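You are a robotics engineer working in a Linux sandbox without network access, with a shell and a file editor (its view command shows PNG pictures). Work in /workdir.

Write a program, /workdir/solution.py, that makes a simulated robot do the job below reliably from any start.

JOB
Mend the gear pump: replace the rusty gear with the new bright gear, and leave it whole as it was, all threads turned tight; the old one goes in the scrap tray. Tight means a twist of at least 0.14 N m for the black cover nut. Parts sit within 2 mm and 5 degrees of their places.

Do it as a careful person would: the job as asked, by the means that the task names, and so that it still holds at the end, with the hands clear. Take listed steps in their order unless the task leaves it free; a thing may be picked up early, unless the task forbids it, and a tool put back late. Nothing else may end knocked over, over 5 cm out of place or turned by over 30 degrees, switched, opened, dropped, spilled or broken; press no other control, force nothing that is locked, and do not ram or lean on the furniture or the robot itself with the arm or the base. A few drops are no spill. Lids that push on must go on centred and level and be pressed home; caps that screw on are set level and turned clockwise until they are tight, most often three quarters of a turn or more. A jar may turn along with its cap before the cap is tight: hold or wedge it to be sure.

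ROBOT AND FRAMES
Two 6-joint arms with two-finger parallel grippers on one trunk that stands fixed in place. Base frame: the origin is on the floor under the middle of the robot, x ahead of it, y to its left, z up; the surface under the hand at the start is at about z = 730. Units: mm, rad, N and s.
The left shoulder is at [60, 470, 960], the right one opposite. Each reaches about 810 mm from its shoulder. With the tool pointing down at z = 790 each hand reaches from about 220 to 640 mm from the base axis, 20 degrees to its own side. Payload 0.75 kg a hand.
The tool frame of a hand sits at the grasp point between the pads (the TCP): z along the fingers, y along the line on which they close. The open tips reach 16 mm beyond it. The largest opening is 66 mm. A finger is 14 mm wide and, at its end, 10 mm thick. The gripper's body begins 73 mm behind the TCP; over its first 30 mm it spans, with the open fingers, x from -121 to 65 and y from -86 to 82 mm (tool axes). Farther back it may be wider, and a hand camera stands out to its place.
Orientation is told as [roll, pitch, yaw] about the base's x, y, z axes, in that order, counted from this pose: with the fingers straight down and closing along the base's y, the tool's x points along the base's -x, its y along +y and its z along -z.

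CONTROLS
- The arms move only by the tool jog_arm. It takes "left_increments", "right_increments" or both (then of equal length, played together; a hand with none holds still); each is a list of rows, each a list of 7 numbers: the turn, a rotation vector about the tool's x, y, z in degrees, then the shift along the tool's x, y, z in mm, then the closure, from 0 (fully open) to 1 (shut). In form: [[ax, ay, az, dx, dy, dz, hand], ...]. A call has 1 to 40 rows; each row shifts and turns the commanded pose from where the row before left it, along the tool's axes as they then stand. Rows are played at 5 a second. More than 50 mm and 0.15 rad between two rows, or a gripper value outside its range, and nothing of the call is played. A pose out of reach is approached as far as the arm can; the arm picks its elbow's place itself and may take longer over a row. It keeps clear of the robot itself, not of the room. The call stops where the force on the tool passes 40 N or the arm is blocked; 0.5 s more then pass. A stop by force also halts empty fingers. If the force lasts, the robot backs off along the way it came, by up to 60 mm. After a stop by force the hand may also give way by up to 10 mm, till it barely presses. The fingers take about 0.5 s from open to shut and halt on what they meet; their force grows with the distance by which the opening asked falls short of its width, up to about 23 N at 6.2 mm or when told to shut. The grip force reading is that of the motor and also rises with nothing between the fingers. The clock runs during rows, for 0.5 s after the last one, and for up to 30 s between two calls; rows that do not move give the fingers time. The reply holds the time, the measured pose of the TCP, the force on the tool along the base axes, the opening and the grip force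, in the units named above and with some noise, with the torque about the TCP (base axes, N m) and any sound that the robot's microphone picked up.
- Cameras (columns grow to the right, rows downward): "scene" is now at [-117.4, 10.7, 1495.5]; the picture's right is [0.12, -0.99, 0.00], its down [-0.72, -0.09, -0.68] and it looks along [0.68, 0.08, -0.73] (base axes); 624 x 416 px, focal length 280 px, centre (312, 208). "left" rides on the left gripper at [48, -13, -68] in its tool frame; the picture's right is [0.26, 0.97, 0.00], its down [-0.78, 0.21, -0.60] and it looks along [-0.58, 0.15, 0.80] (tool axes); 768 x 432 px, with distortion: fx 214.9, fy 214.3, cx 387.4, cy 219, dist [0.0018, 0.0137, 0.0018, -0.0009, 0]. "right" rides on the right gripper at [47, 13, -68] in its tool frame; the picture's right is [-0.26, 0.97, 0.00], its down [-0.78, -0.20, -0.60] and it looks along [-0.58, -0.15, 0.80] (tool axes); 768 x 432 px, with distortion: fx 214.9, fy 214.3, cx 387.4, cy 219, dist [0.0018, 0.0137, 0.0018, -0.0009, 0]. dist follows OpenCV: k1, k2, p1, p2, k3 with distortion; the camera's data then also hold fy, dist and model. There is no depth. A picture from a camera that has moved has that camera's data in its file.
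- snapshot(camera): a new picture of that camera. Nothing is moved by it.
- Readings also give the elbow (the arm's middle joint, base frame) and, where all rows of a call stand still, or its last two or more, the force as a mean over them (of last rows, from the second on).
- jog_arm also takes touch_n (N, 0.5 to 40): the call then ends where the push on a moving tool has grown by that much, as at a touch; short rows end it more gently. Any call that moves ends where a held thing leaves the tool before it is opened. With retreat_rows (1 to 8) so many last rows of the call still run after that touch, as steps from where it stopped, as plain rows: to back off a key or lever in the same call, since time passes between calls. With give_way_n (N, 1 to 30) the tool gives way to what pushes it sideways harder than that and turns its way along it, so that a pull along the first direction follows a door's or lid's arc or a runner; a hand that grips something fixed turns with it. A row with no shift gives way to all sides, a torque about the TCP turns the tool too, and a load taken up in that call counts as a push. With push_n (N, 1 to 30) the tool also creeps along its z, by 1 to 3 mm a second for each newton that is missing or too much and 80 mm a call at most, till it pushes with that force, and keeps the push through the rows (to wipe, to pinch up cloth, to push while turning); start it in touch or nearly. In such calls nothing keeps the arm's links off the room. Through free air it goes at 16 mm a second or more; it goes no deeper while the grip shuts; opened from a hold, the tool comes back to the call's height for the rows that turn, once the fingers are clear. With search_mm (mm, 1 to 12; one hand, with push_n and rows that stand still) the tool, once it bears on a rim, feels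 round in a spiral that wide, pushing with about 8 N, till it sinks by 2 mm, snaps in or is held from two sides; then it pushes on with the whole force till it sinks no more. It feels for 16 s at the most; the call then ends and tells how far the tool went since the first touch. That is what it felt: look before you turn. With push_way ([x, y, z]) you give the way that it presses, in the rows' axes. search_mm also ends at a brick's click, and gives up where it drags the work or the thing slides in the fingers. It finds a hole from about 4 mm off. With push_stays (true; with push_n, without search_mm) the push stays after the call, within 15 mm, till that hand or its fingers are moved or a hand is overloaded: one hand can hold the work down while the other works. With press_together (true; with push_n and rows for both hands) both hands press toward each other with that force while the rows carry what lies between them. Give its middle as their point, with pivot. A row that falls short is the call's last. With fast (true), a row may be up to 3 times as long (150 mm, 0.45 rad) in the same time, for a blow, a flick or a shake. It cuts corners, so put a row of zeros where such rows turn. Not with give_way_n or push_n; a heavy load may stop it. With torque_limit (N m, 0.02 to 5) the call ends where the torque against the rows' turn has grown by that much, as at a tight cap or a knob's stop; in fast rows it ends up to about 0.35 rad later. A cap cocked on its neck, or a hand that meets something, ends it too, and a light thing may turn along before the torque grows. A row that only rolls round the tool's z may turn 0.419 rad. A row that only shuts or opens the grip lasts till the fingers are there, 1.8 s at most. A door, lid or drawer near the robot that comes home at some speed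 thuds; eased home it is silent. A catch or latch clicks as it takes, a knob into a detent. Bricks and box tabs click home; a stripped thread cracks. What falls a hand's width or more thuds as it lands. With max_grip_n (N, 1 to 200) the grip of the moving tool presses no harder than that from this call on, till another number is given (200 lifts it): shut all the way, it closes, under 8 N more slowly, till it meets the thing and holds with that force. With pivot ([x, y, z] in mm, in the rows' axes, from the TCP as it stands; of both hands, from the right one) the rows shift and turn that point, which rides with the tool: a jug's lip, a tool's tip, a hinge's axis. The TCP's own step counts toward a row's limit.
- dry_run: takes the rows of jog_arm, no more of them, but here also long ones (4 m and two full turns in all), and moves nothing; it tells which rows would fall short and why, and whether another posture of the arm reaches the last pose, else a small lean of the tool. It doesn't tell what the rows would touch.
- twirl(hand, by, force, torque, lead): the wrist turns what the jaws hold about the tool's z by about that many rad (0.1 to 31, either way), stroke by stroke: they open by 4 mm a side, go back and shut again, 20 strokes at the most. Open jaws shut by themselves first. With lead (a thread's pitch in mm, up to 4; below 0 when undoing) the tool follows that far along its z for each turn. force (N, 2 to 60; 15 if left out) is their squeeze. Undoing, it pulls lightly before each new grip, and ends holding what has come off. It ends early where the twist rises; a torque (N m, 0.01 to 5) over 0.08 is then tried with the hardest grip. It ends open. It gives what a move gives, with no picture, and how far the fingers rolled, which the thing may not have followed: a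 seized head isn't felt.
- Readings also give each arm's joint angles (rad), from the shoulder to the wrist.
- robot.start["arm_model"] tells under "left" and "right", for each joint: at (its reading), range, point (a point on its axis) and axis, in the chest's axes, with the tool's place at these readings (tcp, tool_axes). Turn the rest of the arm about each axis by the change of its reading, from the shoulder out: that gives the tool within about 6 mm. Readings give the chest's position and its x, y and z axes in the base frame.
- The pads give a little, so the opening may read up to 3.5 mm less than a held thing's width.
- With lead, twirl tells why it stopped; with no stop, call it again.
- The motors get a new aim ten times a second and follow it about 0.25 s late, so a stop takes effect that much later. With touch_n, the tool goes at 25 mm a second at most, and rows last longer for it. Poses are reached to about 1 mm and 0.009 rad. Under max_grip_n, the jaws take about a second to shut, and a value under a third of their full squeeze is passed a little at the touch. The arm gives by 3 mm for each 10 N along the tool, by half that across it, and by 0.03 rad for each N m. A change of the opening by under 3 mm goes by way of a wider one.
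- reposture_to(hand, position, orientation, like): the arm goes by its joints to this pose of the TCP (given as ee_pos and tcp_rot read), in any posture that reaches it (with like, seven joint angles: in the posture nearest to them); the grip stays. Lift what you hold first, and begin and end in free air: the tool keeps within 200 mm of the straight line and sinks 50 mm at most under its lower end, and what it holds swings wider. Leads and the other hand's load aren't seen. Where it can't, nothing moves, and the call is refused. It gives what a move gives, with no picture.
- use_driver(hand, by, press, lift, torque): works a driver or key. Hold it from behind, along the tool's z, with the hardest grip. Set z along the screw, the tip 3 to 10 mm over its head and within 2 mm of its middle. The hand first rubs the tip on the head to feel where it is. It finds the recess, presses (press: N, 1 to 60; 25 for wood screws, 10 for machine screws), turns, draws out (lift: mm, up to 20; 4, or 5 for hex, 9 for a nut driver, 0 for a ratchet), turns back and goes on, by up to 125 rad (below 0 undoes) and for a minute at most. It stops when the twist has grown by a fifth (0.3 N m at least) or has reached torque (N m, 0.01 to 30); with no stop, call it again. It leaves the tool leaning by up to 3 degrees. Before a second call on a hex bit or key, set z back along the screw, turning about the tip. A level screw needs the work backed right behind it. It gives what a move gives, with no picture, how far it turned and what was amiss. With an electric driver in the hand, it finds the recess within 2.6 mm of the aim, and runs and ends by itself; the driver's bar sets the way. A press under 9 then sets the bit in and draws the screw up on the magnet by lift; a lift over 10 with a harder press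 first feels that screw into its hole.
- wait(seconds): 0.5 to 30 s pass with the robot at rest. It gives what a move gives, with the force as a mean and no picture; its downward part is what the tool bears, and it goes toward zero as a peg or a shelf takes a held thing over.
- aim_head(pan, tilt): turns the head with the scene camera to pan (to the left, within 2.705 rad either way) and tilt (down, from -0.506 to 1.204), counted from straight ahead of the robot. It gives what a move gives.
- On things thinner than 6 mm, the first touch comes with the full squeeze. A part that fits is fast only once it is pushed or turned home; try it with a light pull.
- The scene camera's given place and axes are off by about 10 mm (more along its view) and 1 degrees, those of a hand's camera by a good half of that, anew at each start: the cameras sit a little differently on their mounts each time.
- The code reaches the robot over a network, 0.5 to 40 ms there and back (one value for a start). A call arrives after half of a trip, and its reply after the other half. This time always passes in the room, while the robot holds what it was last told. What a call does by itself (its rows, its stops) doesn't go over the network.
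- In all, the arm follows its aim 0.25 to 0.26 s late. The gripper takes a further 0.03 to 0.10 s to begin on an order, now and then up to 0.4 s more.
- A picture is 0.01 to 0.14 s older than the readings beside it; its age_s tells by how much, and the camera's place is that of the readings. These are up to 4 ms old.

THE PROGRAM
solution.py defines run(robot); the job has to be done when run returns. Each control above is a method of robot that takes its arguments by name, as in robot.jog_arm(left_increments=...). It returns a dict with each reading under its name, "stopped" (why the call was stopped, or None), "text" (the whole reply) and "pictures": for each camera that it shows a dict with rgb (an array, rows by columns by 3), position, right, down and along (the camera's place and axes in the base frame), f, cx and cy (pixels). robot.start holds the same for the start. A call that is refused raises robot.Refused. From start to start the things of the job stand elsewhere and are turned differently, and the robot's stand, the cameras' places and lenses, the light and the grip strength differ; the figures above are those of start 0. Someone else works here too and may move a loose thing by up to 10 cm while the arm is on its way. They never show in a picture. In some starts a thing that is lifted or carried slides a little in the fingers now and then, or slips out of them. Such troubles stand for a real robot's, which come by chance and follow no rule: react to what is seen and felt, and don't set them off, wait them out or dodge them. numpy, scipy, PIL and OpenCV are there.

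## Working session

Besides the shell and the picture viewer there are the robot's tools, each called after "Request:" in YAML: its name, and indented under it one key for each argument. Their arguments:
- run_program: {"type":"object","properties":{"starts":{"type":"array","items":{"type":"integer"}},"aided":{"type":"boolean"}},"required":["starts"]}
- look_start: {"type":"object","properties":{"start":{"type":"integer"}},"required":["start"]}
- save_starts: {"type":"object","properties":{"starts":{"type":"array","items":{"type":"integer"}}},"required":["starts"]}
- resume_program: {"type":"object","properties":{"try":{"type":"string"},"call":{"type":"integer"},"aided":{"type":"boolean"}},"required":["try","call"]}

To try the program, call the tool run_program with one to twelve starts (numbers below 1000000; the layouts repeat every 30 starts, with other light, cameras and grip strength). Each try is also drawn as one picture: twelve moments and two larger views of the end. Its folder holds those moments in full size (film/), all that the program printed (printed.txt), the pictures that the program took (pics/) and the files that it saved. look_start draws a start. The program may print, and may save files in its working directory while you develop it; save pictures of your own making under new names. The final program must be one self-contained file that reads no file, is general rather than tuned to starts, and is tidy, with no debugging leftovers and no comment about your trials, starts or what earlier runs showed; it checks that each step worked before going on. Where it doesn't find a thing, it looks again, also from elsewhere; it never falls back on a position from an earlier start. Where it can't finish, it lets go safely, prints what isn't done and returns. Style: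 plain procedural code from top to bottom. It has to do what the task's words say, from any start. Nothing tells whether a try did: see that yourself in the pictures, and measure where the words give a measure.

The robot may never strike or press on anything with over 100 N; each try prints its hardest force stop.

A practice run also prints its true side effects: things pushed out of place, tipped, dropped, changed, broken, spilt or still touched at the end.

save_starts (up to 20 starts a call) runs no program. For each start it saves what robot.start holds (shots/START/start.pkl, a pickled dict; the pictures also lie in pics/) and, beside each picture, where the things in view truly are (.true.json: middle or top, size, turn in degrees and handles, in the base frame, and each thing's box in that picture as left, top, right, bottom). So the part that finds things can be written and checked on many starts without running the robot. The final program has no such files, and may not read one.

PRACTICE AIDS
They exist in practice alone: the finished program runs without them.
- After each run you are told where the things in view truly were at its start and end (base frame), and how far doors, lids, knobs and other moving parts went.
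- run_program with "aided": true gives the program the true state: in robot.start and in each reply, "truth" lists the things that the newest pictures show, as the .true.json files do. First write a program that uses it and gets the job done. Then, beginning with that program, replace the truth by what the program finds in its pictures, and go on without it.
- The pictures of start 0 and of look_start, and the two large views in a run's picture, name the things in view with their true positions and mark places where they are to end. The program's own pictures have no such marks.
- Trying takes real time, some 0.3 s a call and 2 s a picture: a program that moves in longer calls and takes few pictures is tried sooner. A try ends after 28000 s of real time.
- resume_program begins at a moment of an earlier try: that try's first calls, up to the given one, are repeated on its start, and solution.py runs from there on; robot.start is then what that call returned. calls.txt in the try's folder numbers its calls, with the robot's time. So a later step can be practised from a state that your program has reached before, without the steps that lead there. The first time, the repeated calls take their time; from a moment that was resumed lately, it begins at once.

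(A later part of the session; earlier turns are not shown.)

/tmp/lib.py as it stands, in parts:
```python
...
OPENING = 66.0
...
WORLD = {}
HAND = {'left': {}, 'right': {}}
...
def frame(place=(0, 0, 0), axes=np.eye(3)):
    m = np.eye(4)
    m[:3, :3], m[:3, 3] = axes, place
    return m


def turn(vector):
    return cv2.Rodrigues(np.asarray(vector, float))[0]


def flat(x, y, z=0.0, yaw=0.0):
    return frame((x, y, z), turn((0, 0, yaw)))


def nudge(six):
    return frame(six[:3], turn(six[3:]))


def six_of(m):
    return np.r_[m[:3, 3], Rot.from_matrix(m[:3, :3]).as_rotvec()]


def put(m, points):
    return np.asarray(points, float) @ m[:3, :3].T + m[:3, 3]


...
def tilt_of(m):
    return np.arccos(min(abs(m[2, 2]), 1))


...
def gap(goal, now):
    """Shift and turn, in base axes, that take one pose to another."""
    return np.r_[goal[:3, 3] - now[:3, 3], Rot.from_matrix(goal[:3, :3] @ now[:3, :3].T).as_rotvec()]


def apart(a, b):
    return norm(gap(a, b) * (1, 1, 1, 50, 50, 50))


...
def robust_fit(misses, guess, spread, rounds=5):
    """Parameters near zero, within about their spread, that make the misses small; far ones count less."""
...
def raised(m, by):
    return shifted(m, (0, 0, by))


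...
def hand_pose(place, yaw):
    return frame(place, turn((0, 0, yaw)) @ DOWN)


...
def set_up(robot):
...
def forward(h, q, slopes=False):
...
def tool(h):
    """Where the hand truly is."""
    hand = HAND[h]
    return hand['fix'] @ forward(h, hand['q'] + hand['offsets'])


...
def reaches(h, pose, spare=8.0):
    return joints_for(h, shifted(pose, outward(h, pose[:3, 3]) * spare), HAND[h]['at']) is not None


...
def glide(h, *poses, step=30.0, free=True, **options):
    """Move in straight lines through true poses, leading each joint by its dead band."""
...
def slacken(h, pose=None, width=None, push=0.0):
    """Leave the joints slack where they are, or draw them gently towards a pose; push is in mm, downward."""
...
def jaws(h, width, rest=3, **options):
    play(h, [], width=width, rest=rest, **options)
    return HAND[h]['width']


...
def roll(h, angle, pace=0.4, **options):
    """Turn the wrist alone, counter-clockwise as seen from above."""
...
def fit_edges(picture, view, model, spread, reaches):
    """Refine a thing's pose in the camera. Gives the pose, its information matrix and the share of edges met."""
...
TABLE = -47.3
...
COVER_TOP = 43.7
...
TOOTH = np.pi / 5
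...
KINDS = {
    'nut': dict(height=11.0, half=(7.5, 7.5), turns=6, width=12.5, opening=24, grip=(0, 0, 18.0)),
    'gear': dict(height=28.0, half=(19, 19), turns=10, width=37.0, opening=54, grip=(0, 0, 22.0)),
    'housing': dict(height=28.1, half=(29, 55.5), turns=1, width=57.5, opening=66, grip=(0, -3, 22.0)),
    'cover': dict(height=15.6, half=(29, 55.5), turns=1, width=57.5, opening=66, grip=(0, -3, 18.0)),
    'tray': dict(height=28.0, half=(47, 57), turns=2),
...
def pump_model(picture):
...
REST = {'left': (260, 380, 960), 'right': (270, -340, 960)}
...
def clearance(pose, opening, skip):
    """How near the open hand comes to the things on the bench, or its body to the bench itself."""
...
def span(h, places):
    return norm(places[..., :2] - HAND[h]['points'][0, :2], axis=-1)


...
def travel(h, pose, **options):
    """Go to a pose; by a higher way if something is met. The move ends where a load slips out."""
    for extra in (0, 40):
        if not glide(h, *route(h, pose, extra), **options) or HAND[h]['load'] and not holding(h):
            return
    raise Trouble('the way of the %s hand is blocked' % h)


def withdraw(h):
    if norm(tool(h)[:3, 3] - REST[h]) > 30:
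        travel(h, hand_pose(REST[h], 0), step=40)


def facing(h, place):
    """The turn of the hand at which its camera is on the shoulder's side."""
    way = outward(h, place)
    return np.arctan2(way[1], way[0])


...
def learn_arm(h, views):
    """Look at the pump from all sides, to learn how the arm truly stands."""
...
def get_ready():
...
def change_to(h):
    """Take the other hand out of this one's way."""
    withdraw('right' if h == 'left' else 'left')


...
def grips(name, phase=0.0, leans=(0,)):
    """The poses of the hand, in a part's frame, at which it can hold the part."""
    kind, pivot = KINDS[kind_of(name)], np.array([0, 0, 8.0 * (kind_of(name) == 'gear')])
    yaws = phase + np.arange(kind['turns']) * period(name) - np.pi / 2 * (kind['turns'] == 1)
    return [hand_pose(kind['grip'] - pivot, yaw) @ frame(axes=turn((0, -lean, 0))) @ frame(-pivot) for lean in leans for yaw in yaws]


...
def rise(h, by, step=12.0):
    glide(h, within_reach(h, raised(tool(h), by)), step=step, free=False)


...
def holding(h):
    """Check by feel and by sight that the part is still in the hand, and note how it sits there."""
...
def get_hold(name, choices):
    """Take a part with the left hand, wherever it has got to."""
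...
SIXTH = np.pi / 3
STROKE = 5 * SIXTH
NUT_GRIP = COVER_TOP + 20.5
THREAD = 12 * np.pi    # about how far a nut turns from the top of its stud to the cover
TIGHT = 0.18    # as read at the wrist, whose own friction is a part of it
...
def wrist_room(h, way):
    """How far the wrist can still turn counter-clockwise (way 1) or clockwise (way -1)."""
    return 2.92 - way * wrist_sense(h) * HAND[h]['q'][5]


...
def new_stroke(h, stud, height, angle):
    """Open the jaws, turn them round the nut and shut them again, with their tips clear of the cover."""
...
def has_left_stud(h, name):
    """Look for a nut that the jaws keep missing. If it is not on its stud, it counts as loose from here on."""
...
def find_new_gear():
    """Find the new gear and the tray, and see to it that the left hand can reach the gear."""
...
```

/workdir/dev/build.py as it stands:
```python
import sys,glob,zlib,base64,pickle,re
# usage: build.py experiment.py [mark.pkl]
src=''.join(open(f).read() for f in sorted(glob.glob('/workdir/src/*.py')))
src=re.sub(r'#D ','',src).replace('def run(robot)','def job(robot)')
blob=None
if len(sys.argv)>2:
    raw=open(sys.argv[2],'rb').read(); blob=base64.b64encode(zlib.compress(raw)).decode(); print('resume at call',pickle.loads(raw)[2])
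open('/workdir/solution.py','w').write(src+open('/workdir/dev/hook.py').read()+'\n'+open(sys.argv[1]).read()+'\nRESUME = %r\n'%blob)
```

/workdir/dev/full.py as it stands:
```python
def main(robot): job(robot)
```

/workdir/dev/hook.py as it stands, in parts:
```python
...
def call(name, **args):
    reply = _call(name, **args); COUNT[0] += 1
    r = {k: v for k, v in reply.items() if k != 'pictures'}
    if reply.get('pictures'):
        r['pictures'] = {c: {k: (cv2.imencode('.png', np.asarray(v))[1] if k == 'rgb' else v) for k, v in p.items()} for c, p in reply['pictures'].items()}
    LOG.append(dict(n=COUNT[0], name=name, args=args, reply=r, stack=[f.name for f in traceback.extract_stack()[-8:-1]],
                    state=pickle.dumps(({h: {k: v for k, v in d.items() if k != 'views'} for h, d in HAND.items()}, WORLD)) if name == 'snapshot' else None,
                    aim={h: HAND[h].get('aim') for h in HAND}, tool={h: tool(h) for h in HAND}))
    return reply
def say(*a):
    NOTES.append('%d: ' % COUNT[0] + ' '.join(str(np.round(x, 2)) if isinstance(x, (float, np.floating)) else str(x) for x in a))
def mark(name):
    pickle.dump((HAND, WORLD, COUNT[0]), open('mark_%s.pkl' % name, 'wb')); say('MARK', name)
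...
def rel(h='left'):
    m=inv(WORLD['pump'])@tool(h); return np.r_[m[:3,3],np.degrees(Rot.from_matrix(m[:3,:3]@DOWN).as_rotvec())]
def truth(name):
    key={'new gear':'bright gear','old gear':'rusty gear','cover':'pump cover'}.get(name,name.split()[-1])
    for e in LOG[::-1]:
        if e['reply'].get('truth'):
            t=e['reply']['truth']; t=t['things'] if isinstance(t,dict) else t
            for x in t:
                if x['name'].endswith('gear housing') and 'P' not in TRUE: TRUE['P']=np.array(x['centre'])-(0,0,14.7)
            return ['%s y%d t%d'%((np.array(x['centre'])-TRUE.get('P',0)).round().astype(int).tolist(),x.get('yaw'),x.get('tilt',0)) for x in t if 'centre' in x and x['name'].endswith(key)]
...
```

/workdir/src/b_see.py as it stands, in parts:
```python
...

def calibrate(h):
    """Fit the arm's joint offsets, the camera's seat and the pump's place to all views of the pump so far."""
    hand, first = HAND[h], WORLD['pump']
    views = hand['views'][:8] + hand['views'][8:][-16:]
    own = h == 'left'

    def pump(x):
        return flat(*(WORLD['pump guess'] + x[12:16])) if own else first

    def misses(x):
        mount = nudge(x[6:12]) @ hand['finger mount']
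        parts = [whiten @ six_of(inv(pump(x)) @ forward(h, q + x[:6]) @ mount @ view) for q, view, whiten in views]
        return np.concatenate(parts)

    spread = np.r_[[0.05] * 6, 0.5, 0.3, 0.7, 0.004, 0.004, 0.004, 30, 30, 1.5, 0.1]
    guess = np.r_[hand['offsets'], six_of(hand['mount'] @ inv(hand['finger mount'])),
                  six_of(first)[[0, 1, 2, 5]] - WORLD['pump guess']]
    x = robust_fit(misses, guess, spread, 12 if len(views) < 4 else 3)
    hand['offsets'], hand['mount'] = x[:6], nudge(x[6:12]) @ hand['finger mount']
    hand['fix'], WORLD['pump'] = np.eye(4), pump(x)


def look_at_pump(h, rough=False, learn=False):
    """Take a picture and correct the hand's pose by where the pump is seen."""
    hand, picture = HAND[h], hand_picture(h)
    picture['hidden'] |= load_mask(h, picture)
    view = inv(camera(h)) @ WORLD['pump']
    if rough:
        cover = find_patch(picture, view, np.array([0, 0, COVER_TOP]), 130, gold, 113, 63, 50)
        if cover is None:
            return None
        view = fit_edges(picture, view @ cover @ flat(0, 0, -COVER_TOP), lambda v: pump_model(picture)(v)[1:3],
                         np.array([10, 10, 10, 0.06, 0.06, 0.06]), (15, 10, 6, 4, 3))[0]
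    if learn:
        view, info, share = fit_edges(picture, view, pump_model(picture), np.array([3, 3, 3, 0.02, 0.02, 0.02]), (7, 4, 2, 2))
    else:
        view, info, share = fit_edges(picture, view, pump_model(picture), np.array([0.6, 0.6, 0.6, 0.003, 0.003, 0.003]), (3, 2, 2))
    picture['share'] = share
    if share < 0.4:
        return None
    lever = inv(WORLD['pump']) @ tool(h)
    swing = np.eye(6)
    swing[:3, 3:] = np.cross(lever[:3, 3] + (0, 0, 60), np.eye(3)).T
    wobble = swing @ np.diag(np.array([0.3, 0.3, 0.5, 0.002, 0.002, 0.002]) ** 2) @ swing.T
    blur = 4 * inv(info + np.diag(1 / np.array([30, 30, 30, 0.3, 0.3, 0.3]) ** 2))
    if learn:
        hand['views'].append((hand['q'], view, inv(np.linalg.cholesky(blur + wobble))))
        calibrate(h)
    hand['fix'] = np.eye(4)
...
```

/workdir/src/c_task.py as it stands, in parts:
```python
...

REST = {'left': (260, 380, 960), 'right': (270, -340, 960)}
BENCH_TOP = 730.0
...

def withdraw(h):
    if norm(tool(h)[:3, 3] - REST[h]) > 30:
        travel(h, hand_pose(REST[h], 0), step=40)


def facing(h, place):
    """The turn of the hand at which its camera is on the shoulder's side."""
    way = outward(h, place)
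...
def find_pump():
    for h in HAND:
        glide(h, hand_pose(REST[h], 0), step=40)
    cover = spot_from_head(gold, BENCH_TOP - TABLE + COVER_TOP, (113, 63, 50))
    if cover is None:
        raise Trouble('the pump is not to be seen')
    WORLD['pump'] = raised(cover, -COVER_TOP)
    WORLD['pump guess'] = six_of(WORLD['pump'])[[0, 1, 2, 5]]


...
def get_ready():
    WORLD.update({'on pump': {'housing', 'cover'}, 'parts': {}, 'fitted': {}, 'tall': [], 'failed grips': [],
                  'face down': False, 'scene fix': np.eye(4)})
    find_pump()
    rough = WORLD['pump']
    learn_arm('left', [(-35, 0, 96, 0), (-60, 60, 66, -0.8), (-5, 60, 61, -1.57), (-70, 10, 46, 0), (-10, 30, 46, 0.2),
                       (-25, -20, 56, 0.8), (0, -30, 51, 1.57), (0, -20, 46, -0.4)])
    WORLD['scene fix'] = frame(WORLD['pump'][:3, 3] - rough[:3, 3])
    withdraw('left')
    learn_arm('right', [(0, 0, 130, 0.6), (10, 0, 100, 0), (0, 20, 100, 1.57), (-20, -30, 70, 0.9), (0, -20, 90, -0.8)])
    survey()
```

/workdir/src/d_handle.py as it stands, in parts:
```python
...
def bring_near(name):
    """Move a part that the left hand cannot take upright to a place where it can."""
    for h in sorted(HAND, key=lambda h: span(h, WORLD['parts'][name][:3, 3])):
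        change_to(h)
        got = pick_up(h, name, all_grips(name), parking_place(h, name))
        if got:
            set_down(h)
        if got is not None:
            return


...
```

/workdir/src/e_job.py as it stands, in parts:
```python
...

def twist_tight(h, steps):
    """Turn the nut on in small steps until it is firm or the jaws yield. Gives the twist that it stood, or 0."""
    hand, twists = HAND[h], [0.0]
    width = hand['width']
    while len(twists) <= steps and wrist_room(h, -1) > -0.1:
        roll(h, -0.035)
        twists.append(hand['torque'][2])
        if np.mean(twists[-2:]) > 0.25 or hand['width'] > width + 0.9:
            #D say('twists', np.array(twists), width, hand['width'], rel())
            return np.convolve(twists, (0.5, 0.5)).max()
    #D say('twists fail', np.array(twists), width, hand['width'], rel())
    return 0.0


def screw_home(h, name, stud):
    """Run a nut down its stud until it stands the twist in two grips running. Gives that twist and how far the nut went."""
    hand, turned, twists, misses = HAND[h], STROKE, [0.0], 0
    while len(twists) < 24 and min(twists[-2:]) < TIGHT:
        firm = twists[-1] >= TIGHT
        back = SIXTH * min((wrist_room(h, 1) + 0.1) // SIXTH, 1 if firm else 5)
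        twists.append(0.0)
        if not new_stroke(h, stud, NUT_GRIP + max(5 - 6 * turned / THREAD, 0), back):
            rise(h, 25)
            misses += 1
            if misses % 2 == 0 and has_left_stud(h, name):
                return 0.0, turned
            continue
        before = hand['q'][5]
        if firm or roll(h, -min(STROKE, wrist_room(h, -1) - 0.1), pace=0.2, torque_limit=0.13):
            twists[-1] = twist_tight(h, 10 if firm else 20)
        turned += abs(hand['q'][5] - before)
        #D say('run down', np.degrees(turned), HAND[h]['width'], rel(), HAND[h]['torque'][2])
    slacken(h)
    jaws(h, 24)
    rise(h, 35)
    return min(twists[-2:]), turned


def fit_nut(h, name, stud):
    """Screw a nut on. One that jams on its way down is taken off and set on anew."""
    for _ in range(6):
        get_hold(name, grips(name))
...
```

View /tmp/a.png

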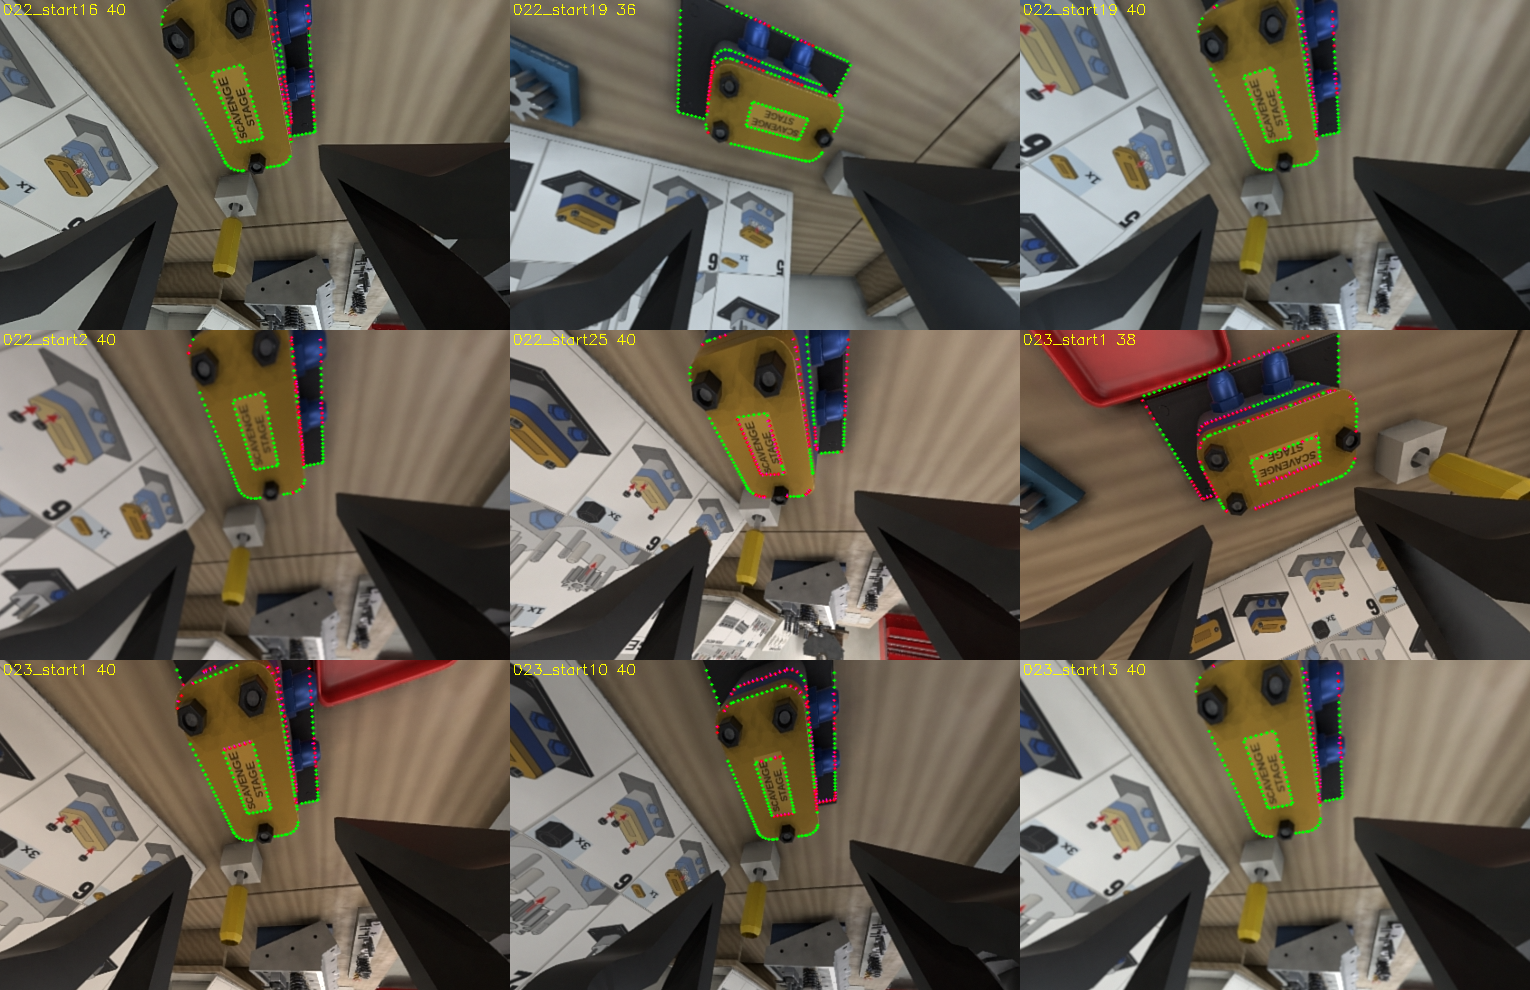

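```bash
cd /workdir && cat > /tmp/p5.py <<'E'
import sys; sys.path.insert(0,'/workdir/dev'); from ed import *
fun('b_see','calibrate','''
def calibrate():
    """Fit both arms' joint offsets, the cameras' seats and the pump's place to all views of the pump so far."""
    hands = [(h, hand) for h, hand in HAND.items() if hand['views']]

    def misses(x):
        pump, parts = inv(flat(*(WORLD['pump guess'] + x[:4]))), []
        for (h, hand), own in zip(hands, x[4:].reshape(-1, 12)):
            mount = nudge(own[6:]) @ hand['finger mount']
            parts += [whiten @ six_of(pump @ forward(h, q + own[:6]) @ mount @ view) for q, view, whiten in hand['views']]
        return np.concatenate(parts)

    spread = np.r_[30, 30, 1.5, 0.1, ([0.05] * 6 + [0.5, 0.3, 0.7, 0.004, 0.004, 0.004]) * len(hands)]
    guess = np.concatenate([six_of(WORLD['pump'])[[0, 1, 2, 5]] - WORLD['pump guess']]
                           + [np.r_[hand['offsets'], six_of(hand['mount'] @ inv(hand['finger mount']))] for _, hand in hands])
    x = robust_fit(misses, guess, spread, 12 if len(hands[-1][1]['views']) < 4 else 4)
    WORLD['pump'] = flat(*(WORLD['pump guess'] + x[:4]))
    for (_, hand), own in zip(hands, x[4:].reshape(-1, 12)):
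        hand.update(offsets=own[:6], mount=nudge(own[6:]) @ hand['finger mount'], fix=np.eye(4))
''')
sub('b_see',"        calibrate(h)\n","        calibrate()\n")
sub('b_see',"""        view = fit_edges(picture, view @ cover @ flat(0, 0, -COVER_TOP), lambda v: pump_model(picture)(v)[1:3],
                         np.array([10, 10, 10, 0.06, 0.06, 0.06]), (15, 10, 6, 4, 3))[0]
""","""        view = view @ cover @ flat(0, 0, -COVER_TOP)
        for model in (lambda v: pump_model(picture)(v)[1:3], pump_model(picture)):
            view = fit_edges(picture, view, model, np.array([10, 10, 10, 0.06, 0.06, 0.06]), (15, 10, 6, 4, 3))[0]
""")
sub('b_see',"    if share < 0.4:\n        return None\n    lever","    if share < (0.68 if learn else 0.4):\n        return None\n    lever")
sub('c_task',"""    WORLD['scene fix'] = frame(WORLD['pump'][:3, 3] - rough[:3, 3])
    withdraw('left')
    learn_arm('right', [(0, 0, 130, 0.6), (10, 0, 100, 0), (0, 20, 100, 1.57), (-20, -30, 70, 0.9), (0, -20, 90, -0.8)])
""","""    withdraw('left')
    learn_arm('right', [(0, 0, 130, 0.6), (10, 0, 100, 0), (0, -30, 100, 1.57), (-20, -30, 70, 0.9), (0, -20, 90, -0.8),
                        (-80, -40, 80, 0.3)])
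    WORLD['scene fix'] = frame(WORLD['pump'][:3, 3] - rough[:3, 3])
""")
sub('d_handle',"""    for h in sorted(HAND, key=lambda h: span(h, WORLD['parts'][name][:3, 3])):
        change_to(h)""","""    place = WORLD['parts'][name][:3, 3]
    for h in ('left', 'right') if span('left', place) < max(span('right', place), 615) else ('right', 'left'):
        change_to(h)""")
fun('e_job','twist_tight','''
def twist_tight(h, flats, steps):
    """Turn the nut on in small steps until it is firm or forces the jaws apart. Gives the twist that it stood, or 0."""
    hand, twists = HAND[h], [0.0]
    while len(twists) <= steps and wrist_room(h, -1) > -0.1:
        roll(h, -0.035)
        twists.append(hand['torque'][2])
        if np.mean(twists[-2:]) > 0.25 or len(twists) > 2 and hand['width'] > flats + 1.0:
            #D say('twists', np.array(twists), flats, hand['width'], rel())
            return np.convolve(twists, (0.5, 0.5)).max()
    #D say('twists fail', np.array(twists), flats, hand['width'], rel())
    return 0.0
''')
fun('e_job','screw_home','''
def screw_home(h, name, stud):
    """Run a nut down its stud until it has stood the twist in two grips. Gives that twist and how far the nut went."""
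    hand, turned, twists, misses = HAND[h], STROKE, [0.0, 0.0], 0
    widths = [KINDS['nut']['width']] * 2
    while len(twists) < 26 and sorted(twists[-3:])[-2] < TIGHT:
        firm = twists[-1] >= TIGHT
        slip = np.clip(0.16 * (widths[-1] - min(widths) - 0.3), 0, 0.3)    # the jaws part as they ride up the nut's corners
        back = slip + SIXTH * min((wrist_room(h, 1) + 0.1 - slip) // SIXTH, 1 if firm else 5)
        twists.append(0.0)
        if not new_stroke(h, stud, NUT_GRIP + max(5 - 6 * turned / THREAD, 0), back):
            rise(h, 25)
            misses += 1
            if misses % 2 == 0 and has_left_stud(h, name):
                return 0.0, turned
            continue
        before = hand['q'][5]
        if firm or roll(h, -min(STROKE, wrist_room(h, -1) - 0.1), pace=0.2, torque_limit=0.13):
            twists[-1] = twist_tight(h, np.median(widths[:8]), 12 if firm else 20)
        turned += abs(hand['q'][5] - before)
        widths.append(hand['width'])
        #D say('run down', np.degrees(turned), HAND[h]['width'], rel(), HAND[h]['torque'][2])
    slacken(h)
    jaws(h, 24)
    rise(h, 35)
    return sorted(twists[-3:])[-2], turned
''')
sub('e_job',"""    widths = [KINDS['nut']['width']] * 2
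""","""    widths = [hand['width']]
""")
sub('e_job',"""        firm = twists[-1] >= TIGHT
        slip = np.clip(0.16 * (widths[-1] - min(widths) - 0.3), 0, 0.3) ""","""        firm, flats = twists[-1] >= TIGHT, np.median(widths[:6])
        slip = np.clip(0.16 * (widths[-1] - flats - 0.2), 0, 0.3) """)
sub('e_job',"np.median(widths[:8])","flats")
s=open('/workdir/dev/hook.py').read()
s=s.replace("for h, d in HAND.items()}, WORLD))","for h, d in HAND.items()}, {k: v for k, v in WORLD.items() if k != 'bench'}))")
open('/workdir/dev/hook.py','w').write(s)
E
python /tmp/p5.py; python dev/build.py dev/full.py; rm -rf runs/025_start10[14578] runs/025_start11[023]; for d in runs/0[01]*; do rm -rf $d/pics $d/.link; done; du -sh runs
```

```text
7.5G	runs
```

Request:
run_program:
  starts: [109,111,104,105,107,110]
  aided: true

```text
start 109: the program ran to its end; ended at 1414 s after 925 calls; force stops 0; side effects: none; picture: runs/026_start109/film.png
truly, at the start (base frame, mm): bright gear middle [483.0, -134.0, 764.0], turned -101.0 degrees; blue gear housing middle [425.0, 70.0, 792.0], turned -90.0 degrees; gold pump cover middle [425.0, 70.0, 814.0], turned -90.0 degrees; black cover nut middle [425.0, 116.0, 827.0], turned -90.0 degrees; black cover nut middle [407.0, 27.0, 827.0], turned -90.0 degrees; black cover nut middle [442.0, 27.0, 827.0], turned -90.0 degrees; scrap tray top [355.0, -181.0, 734.0], turned -115.0 degrees; yellow nut driver middle [495.0, 230.0, 804.0], turned -90.0 degrees; scrap tray middle [355.0, -181.0, 744.0], turned -115.0 degrees; forged piston middle [315.0, -341.0, 791.0], turned -90.0 degrees; gear carton middle [483.0, -134.0, 740.0], turned -101.0 degrees; gear pump leaflet middle [641.0, -47.0,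 863.0], turned -94.0 degrees; black guide plate middle [293.0, 478.0, 764.0], turned -90.0 degrees; red pin button middle [315.0, -447.0, 747.0], turned 90.0 degrees
truly, at the end (base frame, mm): blue gear housing middle [425.0, 70.0, 792.0], turned -90.0 degrees; gold pump cover middle [425.0, 70.0, 814.0], turned -90.0 degrees; black cover nut middle [407.0, 27.0, 827.0], turned 126.0 degrees; black cover nut middle [442.0, 27.0, 827.0], turned -172.0 degrees; rusty gear middle [354.0, -181.0, 748.0], turned -150.0 degrees; scrap tray top [355.0, -180.0, 734.0], turned -115.0 degrees; forged piston middle [315.0, -341.0, 791.0], turned -90.0 degrees; black guide plate middle [293.0, 478.0, 764.0], turned -90.0 degrees; red pin button middle [315.0, -447.0, 747.0], turned 90.0 degrees; steel wrist pin middle [315.0, -495.0, 769.0], turned 90.0 degrees; rocker stud middle [285.0, 538.0, 761.0], turned 90.0 degrees; rocker stud middle [285.0, 574.0, 761.0], turned 90.0 degrees; scrap tray middle [355.0, -180.0, 744.0], turned -115.0 degrees; yellow nut driver middle [495.0, 230.0, 804.0], turned -90.0 degrees; gear carton middle [483.0, -134.0, 740.0], turned -101.0 degrees; bushed connecting rod middle [315.0, -702.0, 742.0], turned -90.0 degrees
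The first nut stands 0.26 N m, as read at the wrist.
The second nut stands 0.27 N m, as read at the wrist.
The third nut stands 0.26 N m, as read at the wrist.
The pump is mended.
calls 925 cpu 119

start 111: the program ran to its end; ended at 1499 s after 968 calls; force stops 0; side effects: none; picture: runs/026_start111/film.png
truly, at the start (base frame, mm): bright gear middle [465.0, -139.0, 764.0], turned -75.0 degrees; blue gear housing middle [425.0, 70.0, 792.0], turned -90.0 degrees; gold pump cover middle [425.0, 70.0, 814.0], turned -90.0 degrees; black cover nut middle [425.0, 116.0, 827.0], turned -90.0 degrees; black cover nut middle [407.0, 27.0, 827.0], turned -90.0 degrees; black cover nut middle [442.0, 27.0, 827.0], turned -90.0 degrees; scrap tray top [333.0, -137.0, 734.0], turned -54.0 degrees; yellow nut driver middle [495.0, 230.0, 804.0], turned -90.0 degrees; scrap tray middle [333.0, -137.0, 744.0], turned -54.0 degrees; gear carton middle [465.0, -139.0, 740.0], turned -75.0 degrees; forged piston middle [315.0, -341.0, 791.0], turned -90.0 degrees; black guide plate middle [293.0, 478.0, 764.0], turned -90.0 degrees; rocker stud middle [285.0, 538.0, 761.0], turned 90.0 degrees; gear pump leaflet middle [718.0, 8.0, 863.0], turned -87.0 degrees; rocker stud middle [285.0, 574.0, 761.0], turned 90.0 degrees; red pin button middle [315.0, -447.0, 747.0], turned 90.0 degrees
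truly, at the end (base frame, mm): blue gear housing middle [425.0, 70.0, 792.0], turned -90.0 degrees; gold pump cover middle [425.0, 71.0, 814.0], turned -90.0 degrees; black cover nut middle [407.0, 27.0, 827.0], turned -173.0 degrees; black cover nut middle [442.0, 27.0, 827.0], turned 129.0 degrees; rusty gear middle [333.0, -137.0, 748.0], turned -92.0 degrees; scrap tray top [333.0, -137.0, 734.0], turned -54.0 degrees; forged piston middle [315.0, -341.0, 791.0], turned -90.0 degrees; black guide plate middle [293.0, 478.0, 764.0], turned -90.0 degrees; red pin button middle [315.0, -447.0, 747.0], turned 90.0 degrees; steel wrist pin middle [315.0, -495.0, 769.0], turned 90.0 degrees; rocker stud middle [285.0, 538.0, 761.0], turned 90.0 degrees; rocker stud middle [285.0, 574.0, 761.0], turned 90.0 degrees; scrap tray middle [333.0, -137.0, 744.0], turned -54.0 degrees; yellow nut driver middle [495.0, 230.0, 804.0], turned -90.0 degrees; silver spring retainer middle [285.0, 615.0, 758.0], turned 90.0 degrees; gear carton middle [466.0, -137.0, 740.0], turned -75.0 degrees
The first nut stands 0.24 N m, as read at the wrist.
The second nut stands 0.23 N m, as read at the wrist.
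The third nut stands 0.20 N m, as read at the wrist.
The pump is mended.
calls 968 cpu 193

start 104: the program ran to its end; ended at 1398 s after 886 calls; force stops 0; side effects: none; picture: runs/026_start104/film.png
truly, at the start (base frame, mm): bright gear middle [417.0, -117.0, 764.0], turned -56.0 degrees; blue gear housing middle [425.0, 120.0, 792.0], turned -90.0 degrees; gold pump cover middle [425.0, 120.0, 814.0], turned -90.0 degrees; black cover nut middle [425.0, 166.0, 827.0], turned -90.0 degrees; black cover nut middle [407.0, 77.0, 827.0], turned -90.0 degrees; black cover nut middle [442.0, 77.0, 827.0], turned -90.0 degrees; scrap tray top [326.0, 6.0, 734.0], turned 111.0 degrees; yellow nut driver middle [495.0, 280.0, 804.0], turned -90.0 degrees; scrap tray middle [326.0, 6.0, 744.0], turned 111.0 degrees; gear carton middle [417.0, -117.0, 740.0], turned -56.0 degrees; forged piston middle [315.0, -291.0, 791.0], turned -90.0 degrees; black guide plate middle [293.0, 528.0, 764.0], turned -90.0 degrees; gear pump leaflet middle [643.0, 159.0, 863.0], turned -88.0 degrees; rocker stud middle [285.0, 588.0, 761.0], turned 90.0 degrees; rocker stud middle [285.0, 624.0, 761.0], turned 90.0 degrees
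truly, at the end (base frame, mm): blue gear housing middle [424.0, 121.0, 792.0], turned -90.0 degrees; gold pump cover middle [426.0, 120.0, 814.0], turned -90.0 degrees; black cover nut middle [407.0, 77.0, 827.0], turned 132.0 degrees; black cover nut middle [442.0, 77.0, 827.0], turned -166.0 degrees; rusty gear middle [329.0, 4.0, 748.0], turned 26.0 degrees; scrap tray top [326.0, 6.0, 734.0], turned 111.0 degrees; forged piston middle [315.0, -291.0, 791.0], turned -90.0 degrees; steel wrist pin middle [315.0, -445.0, 769.0], turned 90.0 degrees; red pin button middle [315.0, -397.0, 747.0], turned 90.0 degrees; black guide plate middle [293.0, 528.0, 764.0], turned -90.0 degrees; yellow nut driver middle [495.0, 280.0, 804.0], turned -90.0 degrees; rocker stud middle [285.0, 588.0, 761.0], turned 90.0 degrees; rocker stud middle [285.0, 624.0, 761.0], turned 90.0 degrees; gear carton middle [417.0, -117.0, 740.0], turned -56.0 degrees; silver spring retainer middle [285.0, 665.0, 758.0], turned 90.0 degrees; bushed connecting rod middle [315.0, -652.0, 742.0], turned -90.0 degrees
The first nut stands 0.29 N m, as read at the wrist.
The second nut stands 0.27 N m, as read at the wrist.
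The third nut stands 0.29 N m, as read at the wrist.
The pump is mended.
calls 886 cpu 161

start 105: the program ran to its end; ended at 1393 s after 871 calls; force stops 0; side effects: none; picture: runs/026_start105/film.png
truly, at the start (base frame, mm): bright gear middle [490.0, -50.0, 764.0], turned -100.0 degrees; blue gear housing middle [425.0, 121.0, 792.0], turned -90.0 degrees; gold pump cover middle [425.0, 121.0, 814.0], turned -90.0 degrees; black cover nut middle [425.0, 166.0, 827.0], turned -90.0 degrees; black cover nut middle [407.0, 77.0, 827.0], turned -90.0 degrees; black cover nut middle [442.0, 77.0, 827.0], turned -90.0 degrees; scrap tray top [352.0, -34.0, 734.0], turned 174.0 degrees; scrap tray middle [352.0, -34.0, 744.0], turned 174.0 degrees; gear carton middle [490.0, -50.0, 740.0], turned -100.0 degrees; yellow nut driver middle [495.0, 280.0, 804.0], turned -90.0 degrees; forged piston middle [315.0, -291.0, 791.0], turned -90.0 degrees; black guide plate middle [293.0, 528.0, 764.0], turned -90.0 degrees; gear pump leaflet middle [706.0, 99.0, 863.0], turned -96.0 degrees; red pin button middle [315.0, -397.0, 747.0], turned 90.0 degrees; rocker stud middle [285.0, 588.0, 761.0], turned 90.0 degrees
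truly, at the end (base frame, mm): blue gear housing middle [425.0, 120.0, 792.0], turned -90.0 degrees; gold pump cover middle [425.0, 121.0, 814.0], turned -90.0 degrees; black cover nut middle [407.0, 77.0, 827.0], turned -167.0 degrees; black cover nut middle [442.0, 77.0, 827.0], turned 119.0 degrees; rusty gear middle [352.0, -33.0, 748.0], turned -58.0 degrees; scrap tray top [352.0, -34.0, 734.0], turned 174.0 degrees; forged piston middle [315.0, -291.0, 791.0], turned -90.0 degrees; steel wrist pin middle [315.0, -445.0, 769.0], turned 90.0 degrees; red pin button middle [315.0, -397.0, 747.0], turned 90.0 degrees; black guide plate middle [293.0, 528.0, 764.0], turned -90.0 degrees; rocker stud middle [285.0, 588.0, 761.0], turned 90.0 degrees; yellow nut driver middle [495.0, 280.0, 804.0], turned -90.0 degrees; rocker stud middle [285.0, 624.0, 761.0], turned 90.0 degrees; silver spring retainer middle [285.0, 665.0, 758.0], turned 90.0 degrees; scrap tray middle [352.0, -34.0, 744.0], turned 174.0 degrees; bushed connecting rod middle [315.0, -652.0, 742.0], turned -90.0 degrees
The first nut stands 0.26 N m, as read at the wrist.
The second nut stands 0.26 N m, as read at the wrist.
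The third nut stands 0.28 N m, as read at the wrist.
The pump is mended.
calls 871 cpu 155

start 107: the program ran to its end; ended at 1461 s after 875 calls; force stops 0; side effects: none; picture: runs/026_start107/film.png
truly, at the start (base frame, mm): bright gear middle [434.0, -62.0, 764.0], turned -70.0 degrees; blue gear housing middle [425.0, 120.0, 792.0], turned -90.0 degrees; gold pump cover middle [425.0, 120.0, 814.0], turned -90.0 degrees; black cover nut middle [425.0, 166.0, 827.0], turned -90.0 degrees; black cover nut middle [407.0, 77.0, 827.0], turned -90.0 degrees; black cover nut middle [442.0, 77.0, 827.0], turned -90.0 degrees; scrap tray top [292.0, 13.0, 734.0], turned -88.0 degrees; scrap tray middle [292.0, 13.0, 744.0], turned -88.0 degrees; gear carton middle [434.0, -62.0, 740.0], turned -70.0 degrees; yellow nut driver middle [495.0, 280.0, 804.0], turned -90.0 degrees; forged piston middle [315.0, -291.0, 791.0], turned -90.0 degrees; gear pump leaflet middle [672.0, 24.0, 863.0], turned -99.0 degrees; black guide plate middle [293.0, 528.0, 764.0], turned -90.0 degrees; rocker stud middle [285.0, 588.0, 761.0], turned 90.0 degrees; red pin button middle [315.0, -397.0, 747.0], turned 90.0 degrees; rocker stud middle [285.0, 624.0, 761.0], turned 90.0 degrees
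truly, at the end (base frame, mm): blue gear housing middle [426.0, 121.0, 792.0], turned -90.0 degrees; gold pump cover middle [425.0, 121.0, 814.0], turned -90.0 degrees; black cover nut middle [407.0, 77.0, 827.0], turned 133.0 degrees; black cover nut middle [442.0, 77.0, 827.0], turned -163.0 degrees; rusty gear middle [294.0, 12.0, 748.0], turned -12.0 degrees; scrap tray top [292.0, 13.0, 734.0], turned -88.0 degrees; forged piston middle [315.0, -291.0, 791.0], turned -90.0 degrees; steel wrist pin middle [315.0, -445.0, 769.0], turned 90.0 degrees; red pin button middle [315.0, -397.0, 747.0], turned 90.0 degrees; black guide plate middle [293.0, 528.0, 764.0], turned -90.0 degrees; yellow nut driver middle [495.0, 280.0, 804.0], turned -90.0 degrees; rocker stud middle [285.0, 588.0, 761.0], turned 90.0 degrees; rocker stud middle [285.0, 624.0, 761.0], turned 90.0 degrees; silver spring retainer middle [285.0, 665.0, 758.0], turned 90.0 degrees; gear carton middle [434.0, -61.0, 740.0], turned -70.0 degrees; bushed connecting rod middle [315.0, -652.0, 742.0], turned -90.0 degrees
The first nut stands 0.27 N m, as read at the wrist.
The second nut stands 0.29 N m, as read at the wrist.
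The third nut stands 0.27 N m, as read at the wrist.
The pump is mended.
calls 875 cpu 226

start 110: the program ran to its end; ended at 1508 s after 956 calls; force stops 0; side effects: none; picture: runs/026_start110/film.png
truly, at the start (base frame, mm): bright gear middle [439.0, -98.0, 764.0], turned -117.0 degrees; blue gear housing middle [425.0, 70.0, 792.0], turned -90.0 degrees; gold pump cover middle [425.0, 70.0, 814.0], turned -90.0 degrees; black cover nut middle [425.0, 116.0, 827.0], turned -90.0 degrees; black cover nut middle [407.0, 27.0, 827.0], turned -90.0 degrees; black cover nut middle [442.0, 27.0, 827.0], turned -90.0 degrees; scrap tray top [310.0, -70.0, 734.0], turned -128.0 degrees; scrap tray middle [310.0, -70.0, 744.0], turned -128.0 degrees; gear carton middle [439.0, -98.0, 740.0], turned -117.0 degrees; yellow nut driver middle [495.0, 230.0, 804.0], turned -90.0 degrees; forged piston middle [315.0, -341.0, 791.0], turned -90.0 degrees; gear pump leaflet middle [666.0, 36.0, 863.0], turned -94.0 degrees; black guide plate middle [293.0, 478.0, 764.0], turned -90.0 degrees
truly, at the end (base frame, mm): blue gear housing middle [425.0, 70.0, 792.0], turned -90.0 degrees; gold pump cover middle [425.0, 70.0, 814.0], turned -90.0 degrees; black cover nut middle [407.0, 27.0, 827.0], turned -169.0 degrees; black cover nut middle [442.0, 27.0, 827.0], turned 130.0 degrees; rusty gear middle [308.0, -66.0, 748.0], turned -46.0 degrees; scrap tray top [310.0, -70.0, 734.0], turned -128.0 degrees; forged piston middle [315.0, -341.0, 791.0], turned -90.0 degrees; black guide plate middle [293.0, 478.0, 764.0], turned -90.0 degrees; red pin button middle [315.0, -447.0, 747.0], turned 90.0 degrees; steel wrist pin middle [315.0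, -495.0, 769.0], turned 90.0 degrees; rocker stud middle [285.0, 538.0, 761.0], turned 90.0 degrees; rocker stud middle [285.0, 574.0, 761.0], turned 90.0 degrees; silver spring retainer middle [285.0, 615.0, 758.0], turned 90.0 degrees; yellow nut driver middle [495.0, 230.0, 804.0], turned -90.0 degrees; scrap tray middle [310.0, -70.0, 744.0], turned -128.0 degrees; gear carton middle [439.0, -98.0, 740.0], turned -117.0 degrees
The first nut stands 0.28 N m, as read at the wrist.
The second nut stands 0.26 N m, as read at the wrist.
The third nut stands 0.27 N m, as read at the wrist.
The pump is mended.
calls 956 cpu 186
```

```bash
cd /workdir; cat > dev/digest.py <<'E'
import sys,glob,re
for d in sorted(glob.glob('/workdir/runs/%s*'%sys.argv[1])):
    try: L=open(d+'/notes.txt').read().split('\n')
    except OSError: print(d,'no notes'); continue
    cnt=lambda k:sum(k in l for l in L)
    print('==',d[14:],'lowered',[sum('lowered '+n in l for l in L) for n in ('new gear','housing','cover')],'on stud',cnt('nut on stud'),'at grip',cnt('at grip'),'set down',cnt('set down'),'twists',cnt('twists ['),'fail',cnt('twists fail'),'regrip',cnt('regrip'),'blind',sum('sight' in l and ' [] ' in l[:40] for l in L),'noload',sum(' load ' in l and 'None' in l for l in L))
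    for i,l in enumerate(L):
        if 'LOST' in l or 'Error' in l or 'Trouble' in l: print('    ',l[:200])
        if 'MARK gear_in' in l: print('     gear',re.findall(r"\['.*",L[i-1]))
E
python dev/digest.py 024; python dev/digest.py 026; grep -E "twists|run down 2[1-9]" runs/026_start111/notes.txt | cut -c1-150; grep "view right" runs/026_*/notes.txt | awk '{print $4}' | tr '\n' ' '
```

```text
== 024_start12 lowered [1, 1, 1] on stud 3 at grip 10 set down 7 twists 6 fail 0 regrip 2 blind 0 noload 0
     gear ["['[0, 16, 15] y-91 t0', '[0, -16, 15] y-108 t0']"]
== 024_start16 lowered [1, 1, 1] on stud 3 at grip 10 set down 7 twists 6 fail 0 regrip 7 blind 0 noload 0
     gear ["['[0, 15, 15] y-90 t0', '[0, -17, 15] y-144 t0']"]
== 024_start2 lowered [1, 1, 1] on stud 3 at grip 11 set down 7 twists 6 fail 0 regrip 6 blind 0 noload 0
     471: LOST old gear [-149.81  -44.03   43.33    1.46    0.08  -29.28] ['[-163, -62, -33] y46 t0']
     gear ["['[0, 16, 15] y-90 t0', '[0, -16, 15] y179 t0']"]
== 024_start25 lowered [1, 1, 1] on stud 4 at grip 12 set down 8 twists 6 fail 0 regrip 7 blind 0 noload 1
     gear ["['[0, 16, 15] y-91 t0', '[0, -16, 15] y144 t0']"]
== 024_start3 lowered [1, 3, 2] on stud 3 at grip 10 set down 7 twists 6 fail 0 regrip 0 blind 0 noload 0
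     gear ["['[0, 16, 15] y-90 t0', '[0, -16, 15] y144 t0']"]
== 024_start9 lowered [2, 1, 1] on stud 3 at grip 10 set down 7 twists 6 fail 0 regrip 5 blind 0 noload 0
     gear ["['[0, 16, 15] y-90 t0', '[0, -16, 15] y144 t0']"]
== 026_start104 lowered [1, 4, 1] on stud 3 at grip 10 set down 8 twists 6 fail 0 regrip 2 blind 0 noload 0
     gear ["['[0, 16, 15] y-90 t0', '[0, -16, 15] y-72 t0']"]
== 026_start105 lowered [1, 1, 1] on stud 3 at grip 10 set down 7 twists 6 fail 0 regrip 2 blind 1 noload 0
     gear ["['[0, 15, 15] y-90 t0', '[0, -17, 15] y108 t0']"]
== 026_start107 lowered [1, 1, 1] on stud 3 at grip 10 set down 7 twists 6 fail 0 regrip 0 blind 0 noload 0
     gear ["['[0, 16, 15] y-90 t0', '[0, -16, 15] y-72 t0']"]
== 026_start109 lowered [1, 1, 1] on stud 3 at grip 11 set down 8 twists 6 fail 0 regrip 2 blind 0 noload 0
     gear ["['[0, 16, 15] y-90 t0', '[0, -16, 15] y-144 t0']"]
== 026_start110 lowered [2, 2, 1] on stud 3 at grip 11 set down 9 twists 6 fail 0 regrip 2 blind 0 noload 0
     gear ["['[0, 16, 15] y-91 t0', '[0, -16, 15] y-180 t0']"]
== 026_start111 lowered [1, 1, 1] on stud 3 at grip 12 set down 8 twists 6 fail 0 regrip 3 blind 0 noload 0
     gear ["['[0, 16, 15] y-90 t0', '[0, -16, 15] y108 t0']"]
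     626: LOST cover [-100.16  214.23   88.53    0.75    0.73  -12.09] ['[-116, 252, -40] y-1 t0']
755: twists [0.   0.09 0.16 0.24 0.25 0.24 0.2  0.22 0.22 0.17 0.19 0.2 ] 12.4 13.8 [ 0.8  46.34 63.35  0.03 -0.13 29.88]
755: run down 2190.88 13.8 [ 0.8  46.34 63.35  0.03 -0.13 29.88] 0.2
761: twists [0.   0.18 0.22 0.29] 12.4 12.7 [ 0.46 45.29 64.36 -0.26 -0.11 97.55]
761: run down 2195.69 12.7 [ 0.46 45.29 64.36 -0.26 -0.11 97.55] 0.29
848: twists [0.   0.23 0.27 0.21 0.18 0.22 0.2  0.2 ] 12.3 13.6 [-18.08 -43.82  64.49   0.1    0.3   24.7 ]
848: run down 2186.06 13.6 [-18.08 -43.82  64.49   0.1    0.3   24.7 ] 0.2
857: twists [0.   0.21 0.24 0.23 0.24 0.17] 12.3 13.4 [-18.38 -43.63  64.61  -0.09  -0.04  86.01]
857: run down 2195.17 13.4 [-18.38 -43.63  64.61  -0.09  -0.04  86.01] 0.17
952: twists [0.   0.08 0.15 0.22 0.27 0.21 0.24 0.21 0.22 0.18 0.17 0.18] 12.5 13.8 [ 16.6  -43.63  64.31   0.14   0.39  22.51]
952: run down 2192.82 13.8 [ 16.6  -43.63  64.31   0.14   0.39  22.51] 0.18
964: twists [0.   0.2  0.19 0.16 0.16 0.17 0.14] 12.5 13.7 [ 17.12 -43.87  62.81   0.14   0.24  82.73]
964: run down 2204.23 13.7 [ 17.12 -43.87  62.81   0.14   0.24  82.73] 0.14
0.91 0.95 0.82 0.94 0.84 0.98 0.86 0.87 0.81 0.91 0.68 0.91 0.92 0.96 0.83 0.96 0.9 0.94 0.82 0.91 0.92 0.9 0.72 0.97 0.9 0.85 0.88 0.84 0.81 0.94 0.83 0.91 0.88 0.89 0.76 0.94 
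```

```bash
cd /workdir && cat > /tmp/p6.py <<'E'
import sys; sys.path.insert(0,'/workdir/dev'); from ed import *
sub('c_task',"REST = {'left': (260, 380, 960), 'right': (270, -340, 960)}","REST = {'left': hand_pose((260, 380, 960), -1.0), 'right': hand_pose((270, -340, 960), 1.0)}")
fun('c_task','withdraw','''
def withdraw(h):
    if norm(gap(REST[h], tool(h))[:3]) > 30:
        travel(h, REST[h], step=40)
        if not HAND[h]['load']:
            jaws(h, OPENING)
''')
sub('c_task',"glide(h, hand_pose(REST[h], 0), step=40)","glide(h, REST[h], step=40)")
E
python /tmp/p6.py; cat > dev/e17.py <<'E'
def main(robot):
    rng = np.random.default_rng(int(abs(robot.start['left_ee_pos'][0]) * 10))
    set_up(robot); get_ready(); find_new_gear(); pump = WORLD['pump']; name = 'new gear'; choices = grips('gear', TOOTH / 2)
    for k in range(5):
        n0 = COUNT[0]
        try:
            get_hold(name, choices)
        except Trouble as t:
            say('RESULT failed', t, truth(name)); return
        say('RESULT got', k, COUNT[0] - n0, 'calls; tilt', 57.3 * tilt_of(tool('left') @ HAND['left']['held']), truth(name))
        if k == 4: return
        for _ in range(200):
            spot = put(pump, (rng.uniform(-160, -70), rng.uniform(-120, 220), TABLE + 50)); yaw = facing('left', spot) + rng.uniform(-1.3, 1.3)
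            pose = hand_pose(spot, yaw) @ frame(axes=turn((0, -1.2, 0)))
            if reaches('left', pose) and reaches('left', raised(pose, 50)) and clearance(pose, 54, name) > 8 and spot[0] > 270: break
        else:
            say('no drop pose'); return
        travel('left', pose)
        if HAND['left']['load']:
            jaws('left', 54); holding('left')
        mark('drop%d' % k)
E
python dev/build.py dev/e17.py; python - <<'E'
import sys; sys.path.insert(0,'/workdir/dev'); from rl import *
S=lib(); print((S.hand_pose((0,0,0),0)@S.frame(axes=S.turn((0,-1.2,0))))[:3,:3])
E
```

```text
[[-0.36  0.    0.93]
 [ 0.    1.    0.  ]
 [-0.93  0.   -0.36]]
```

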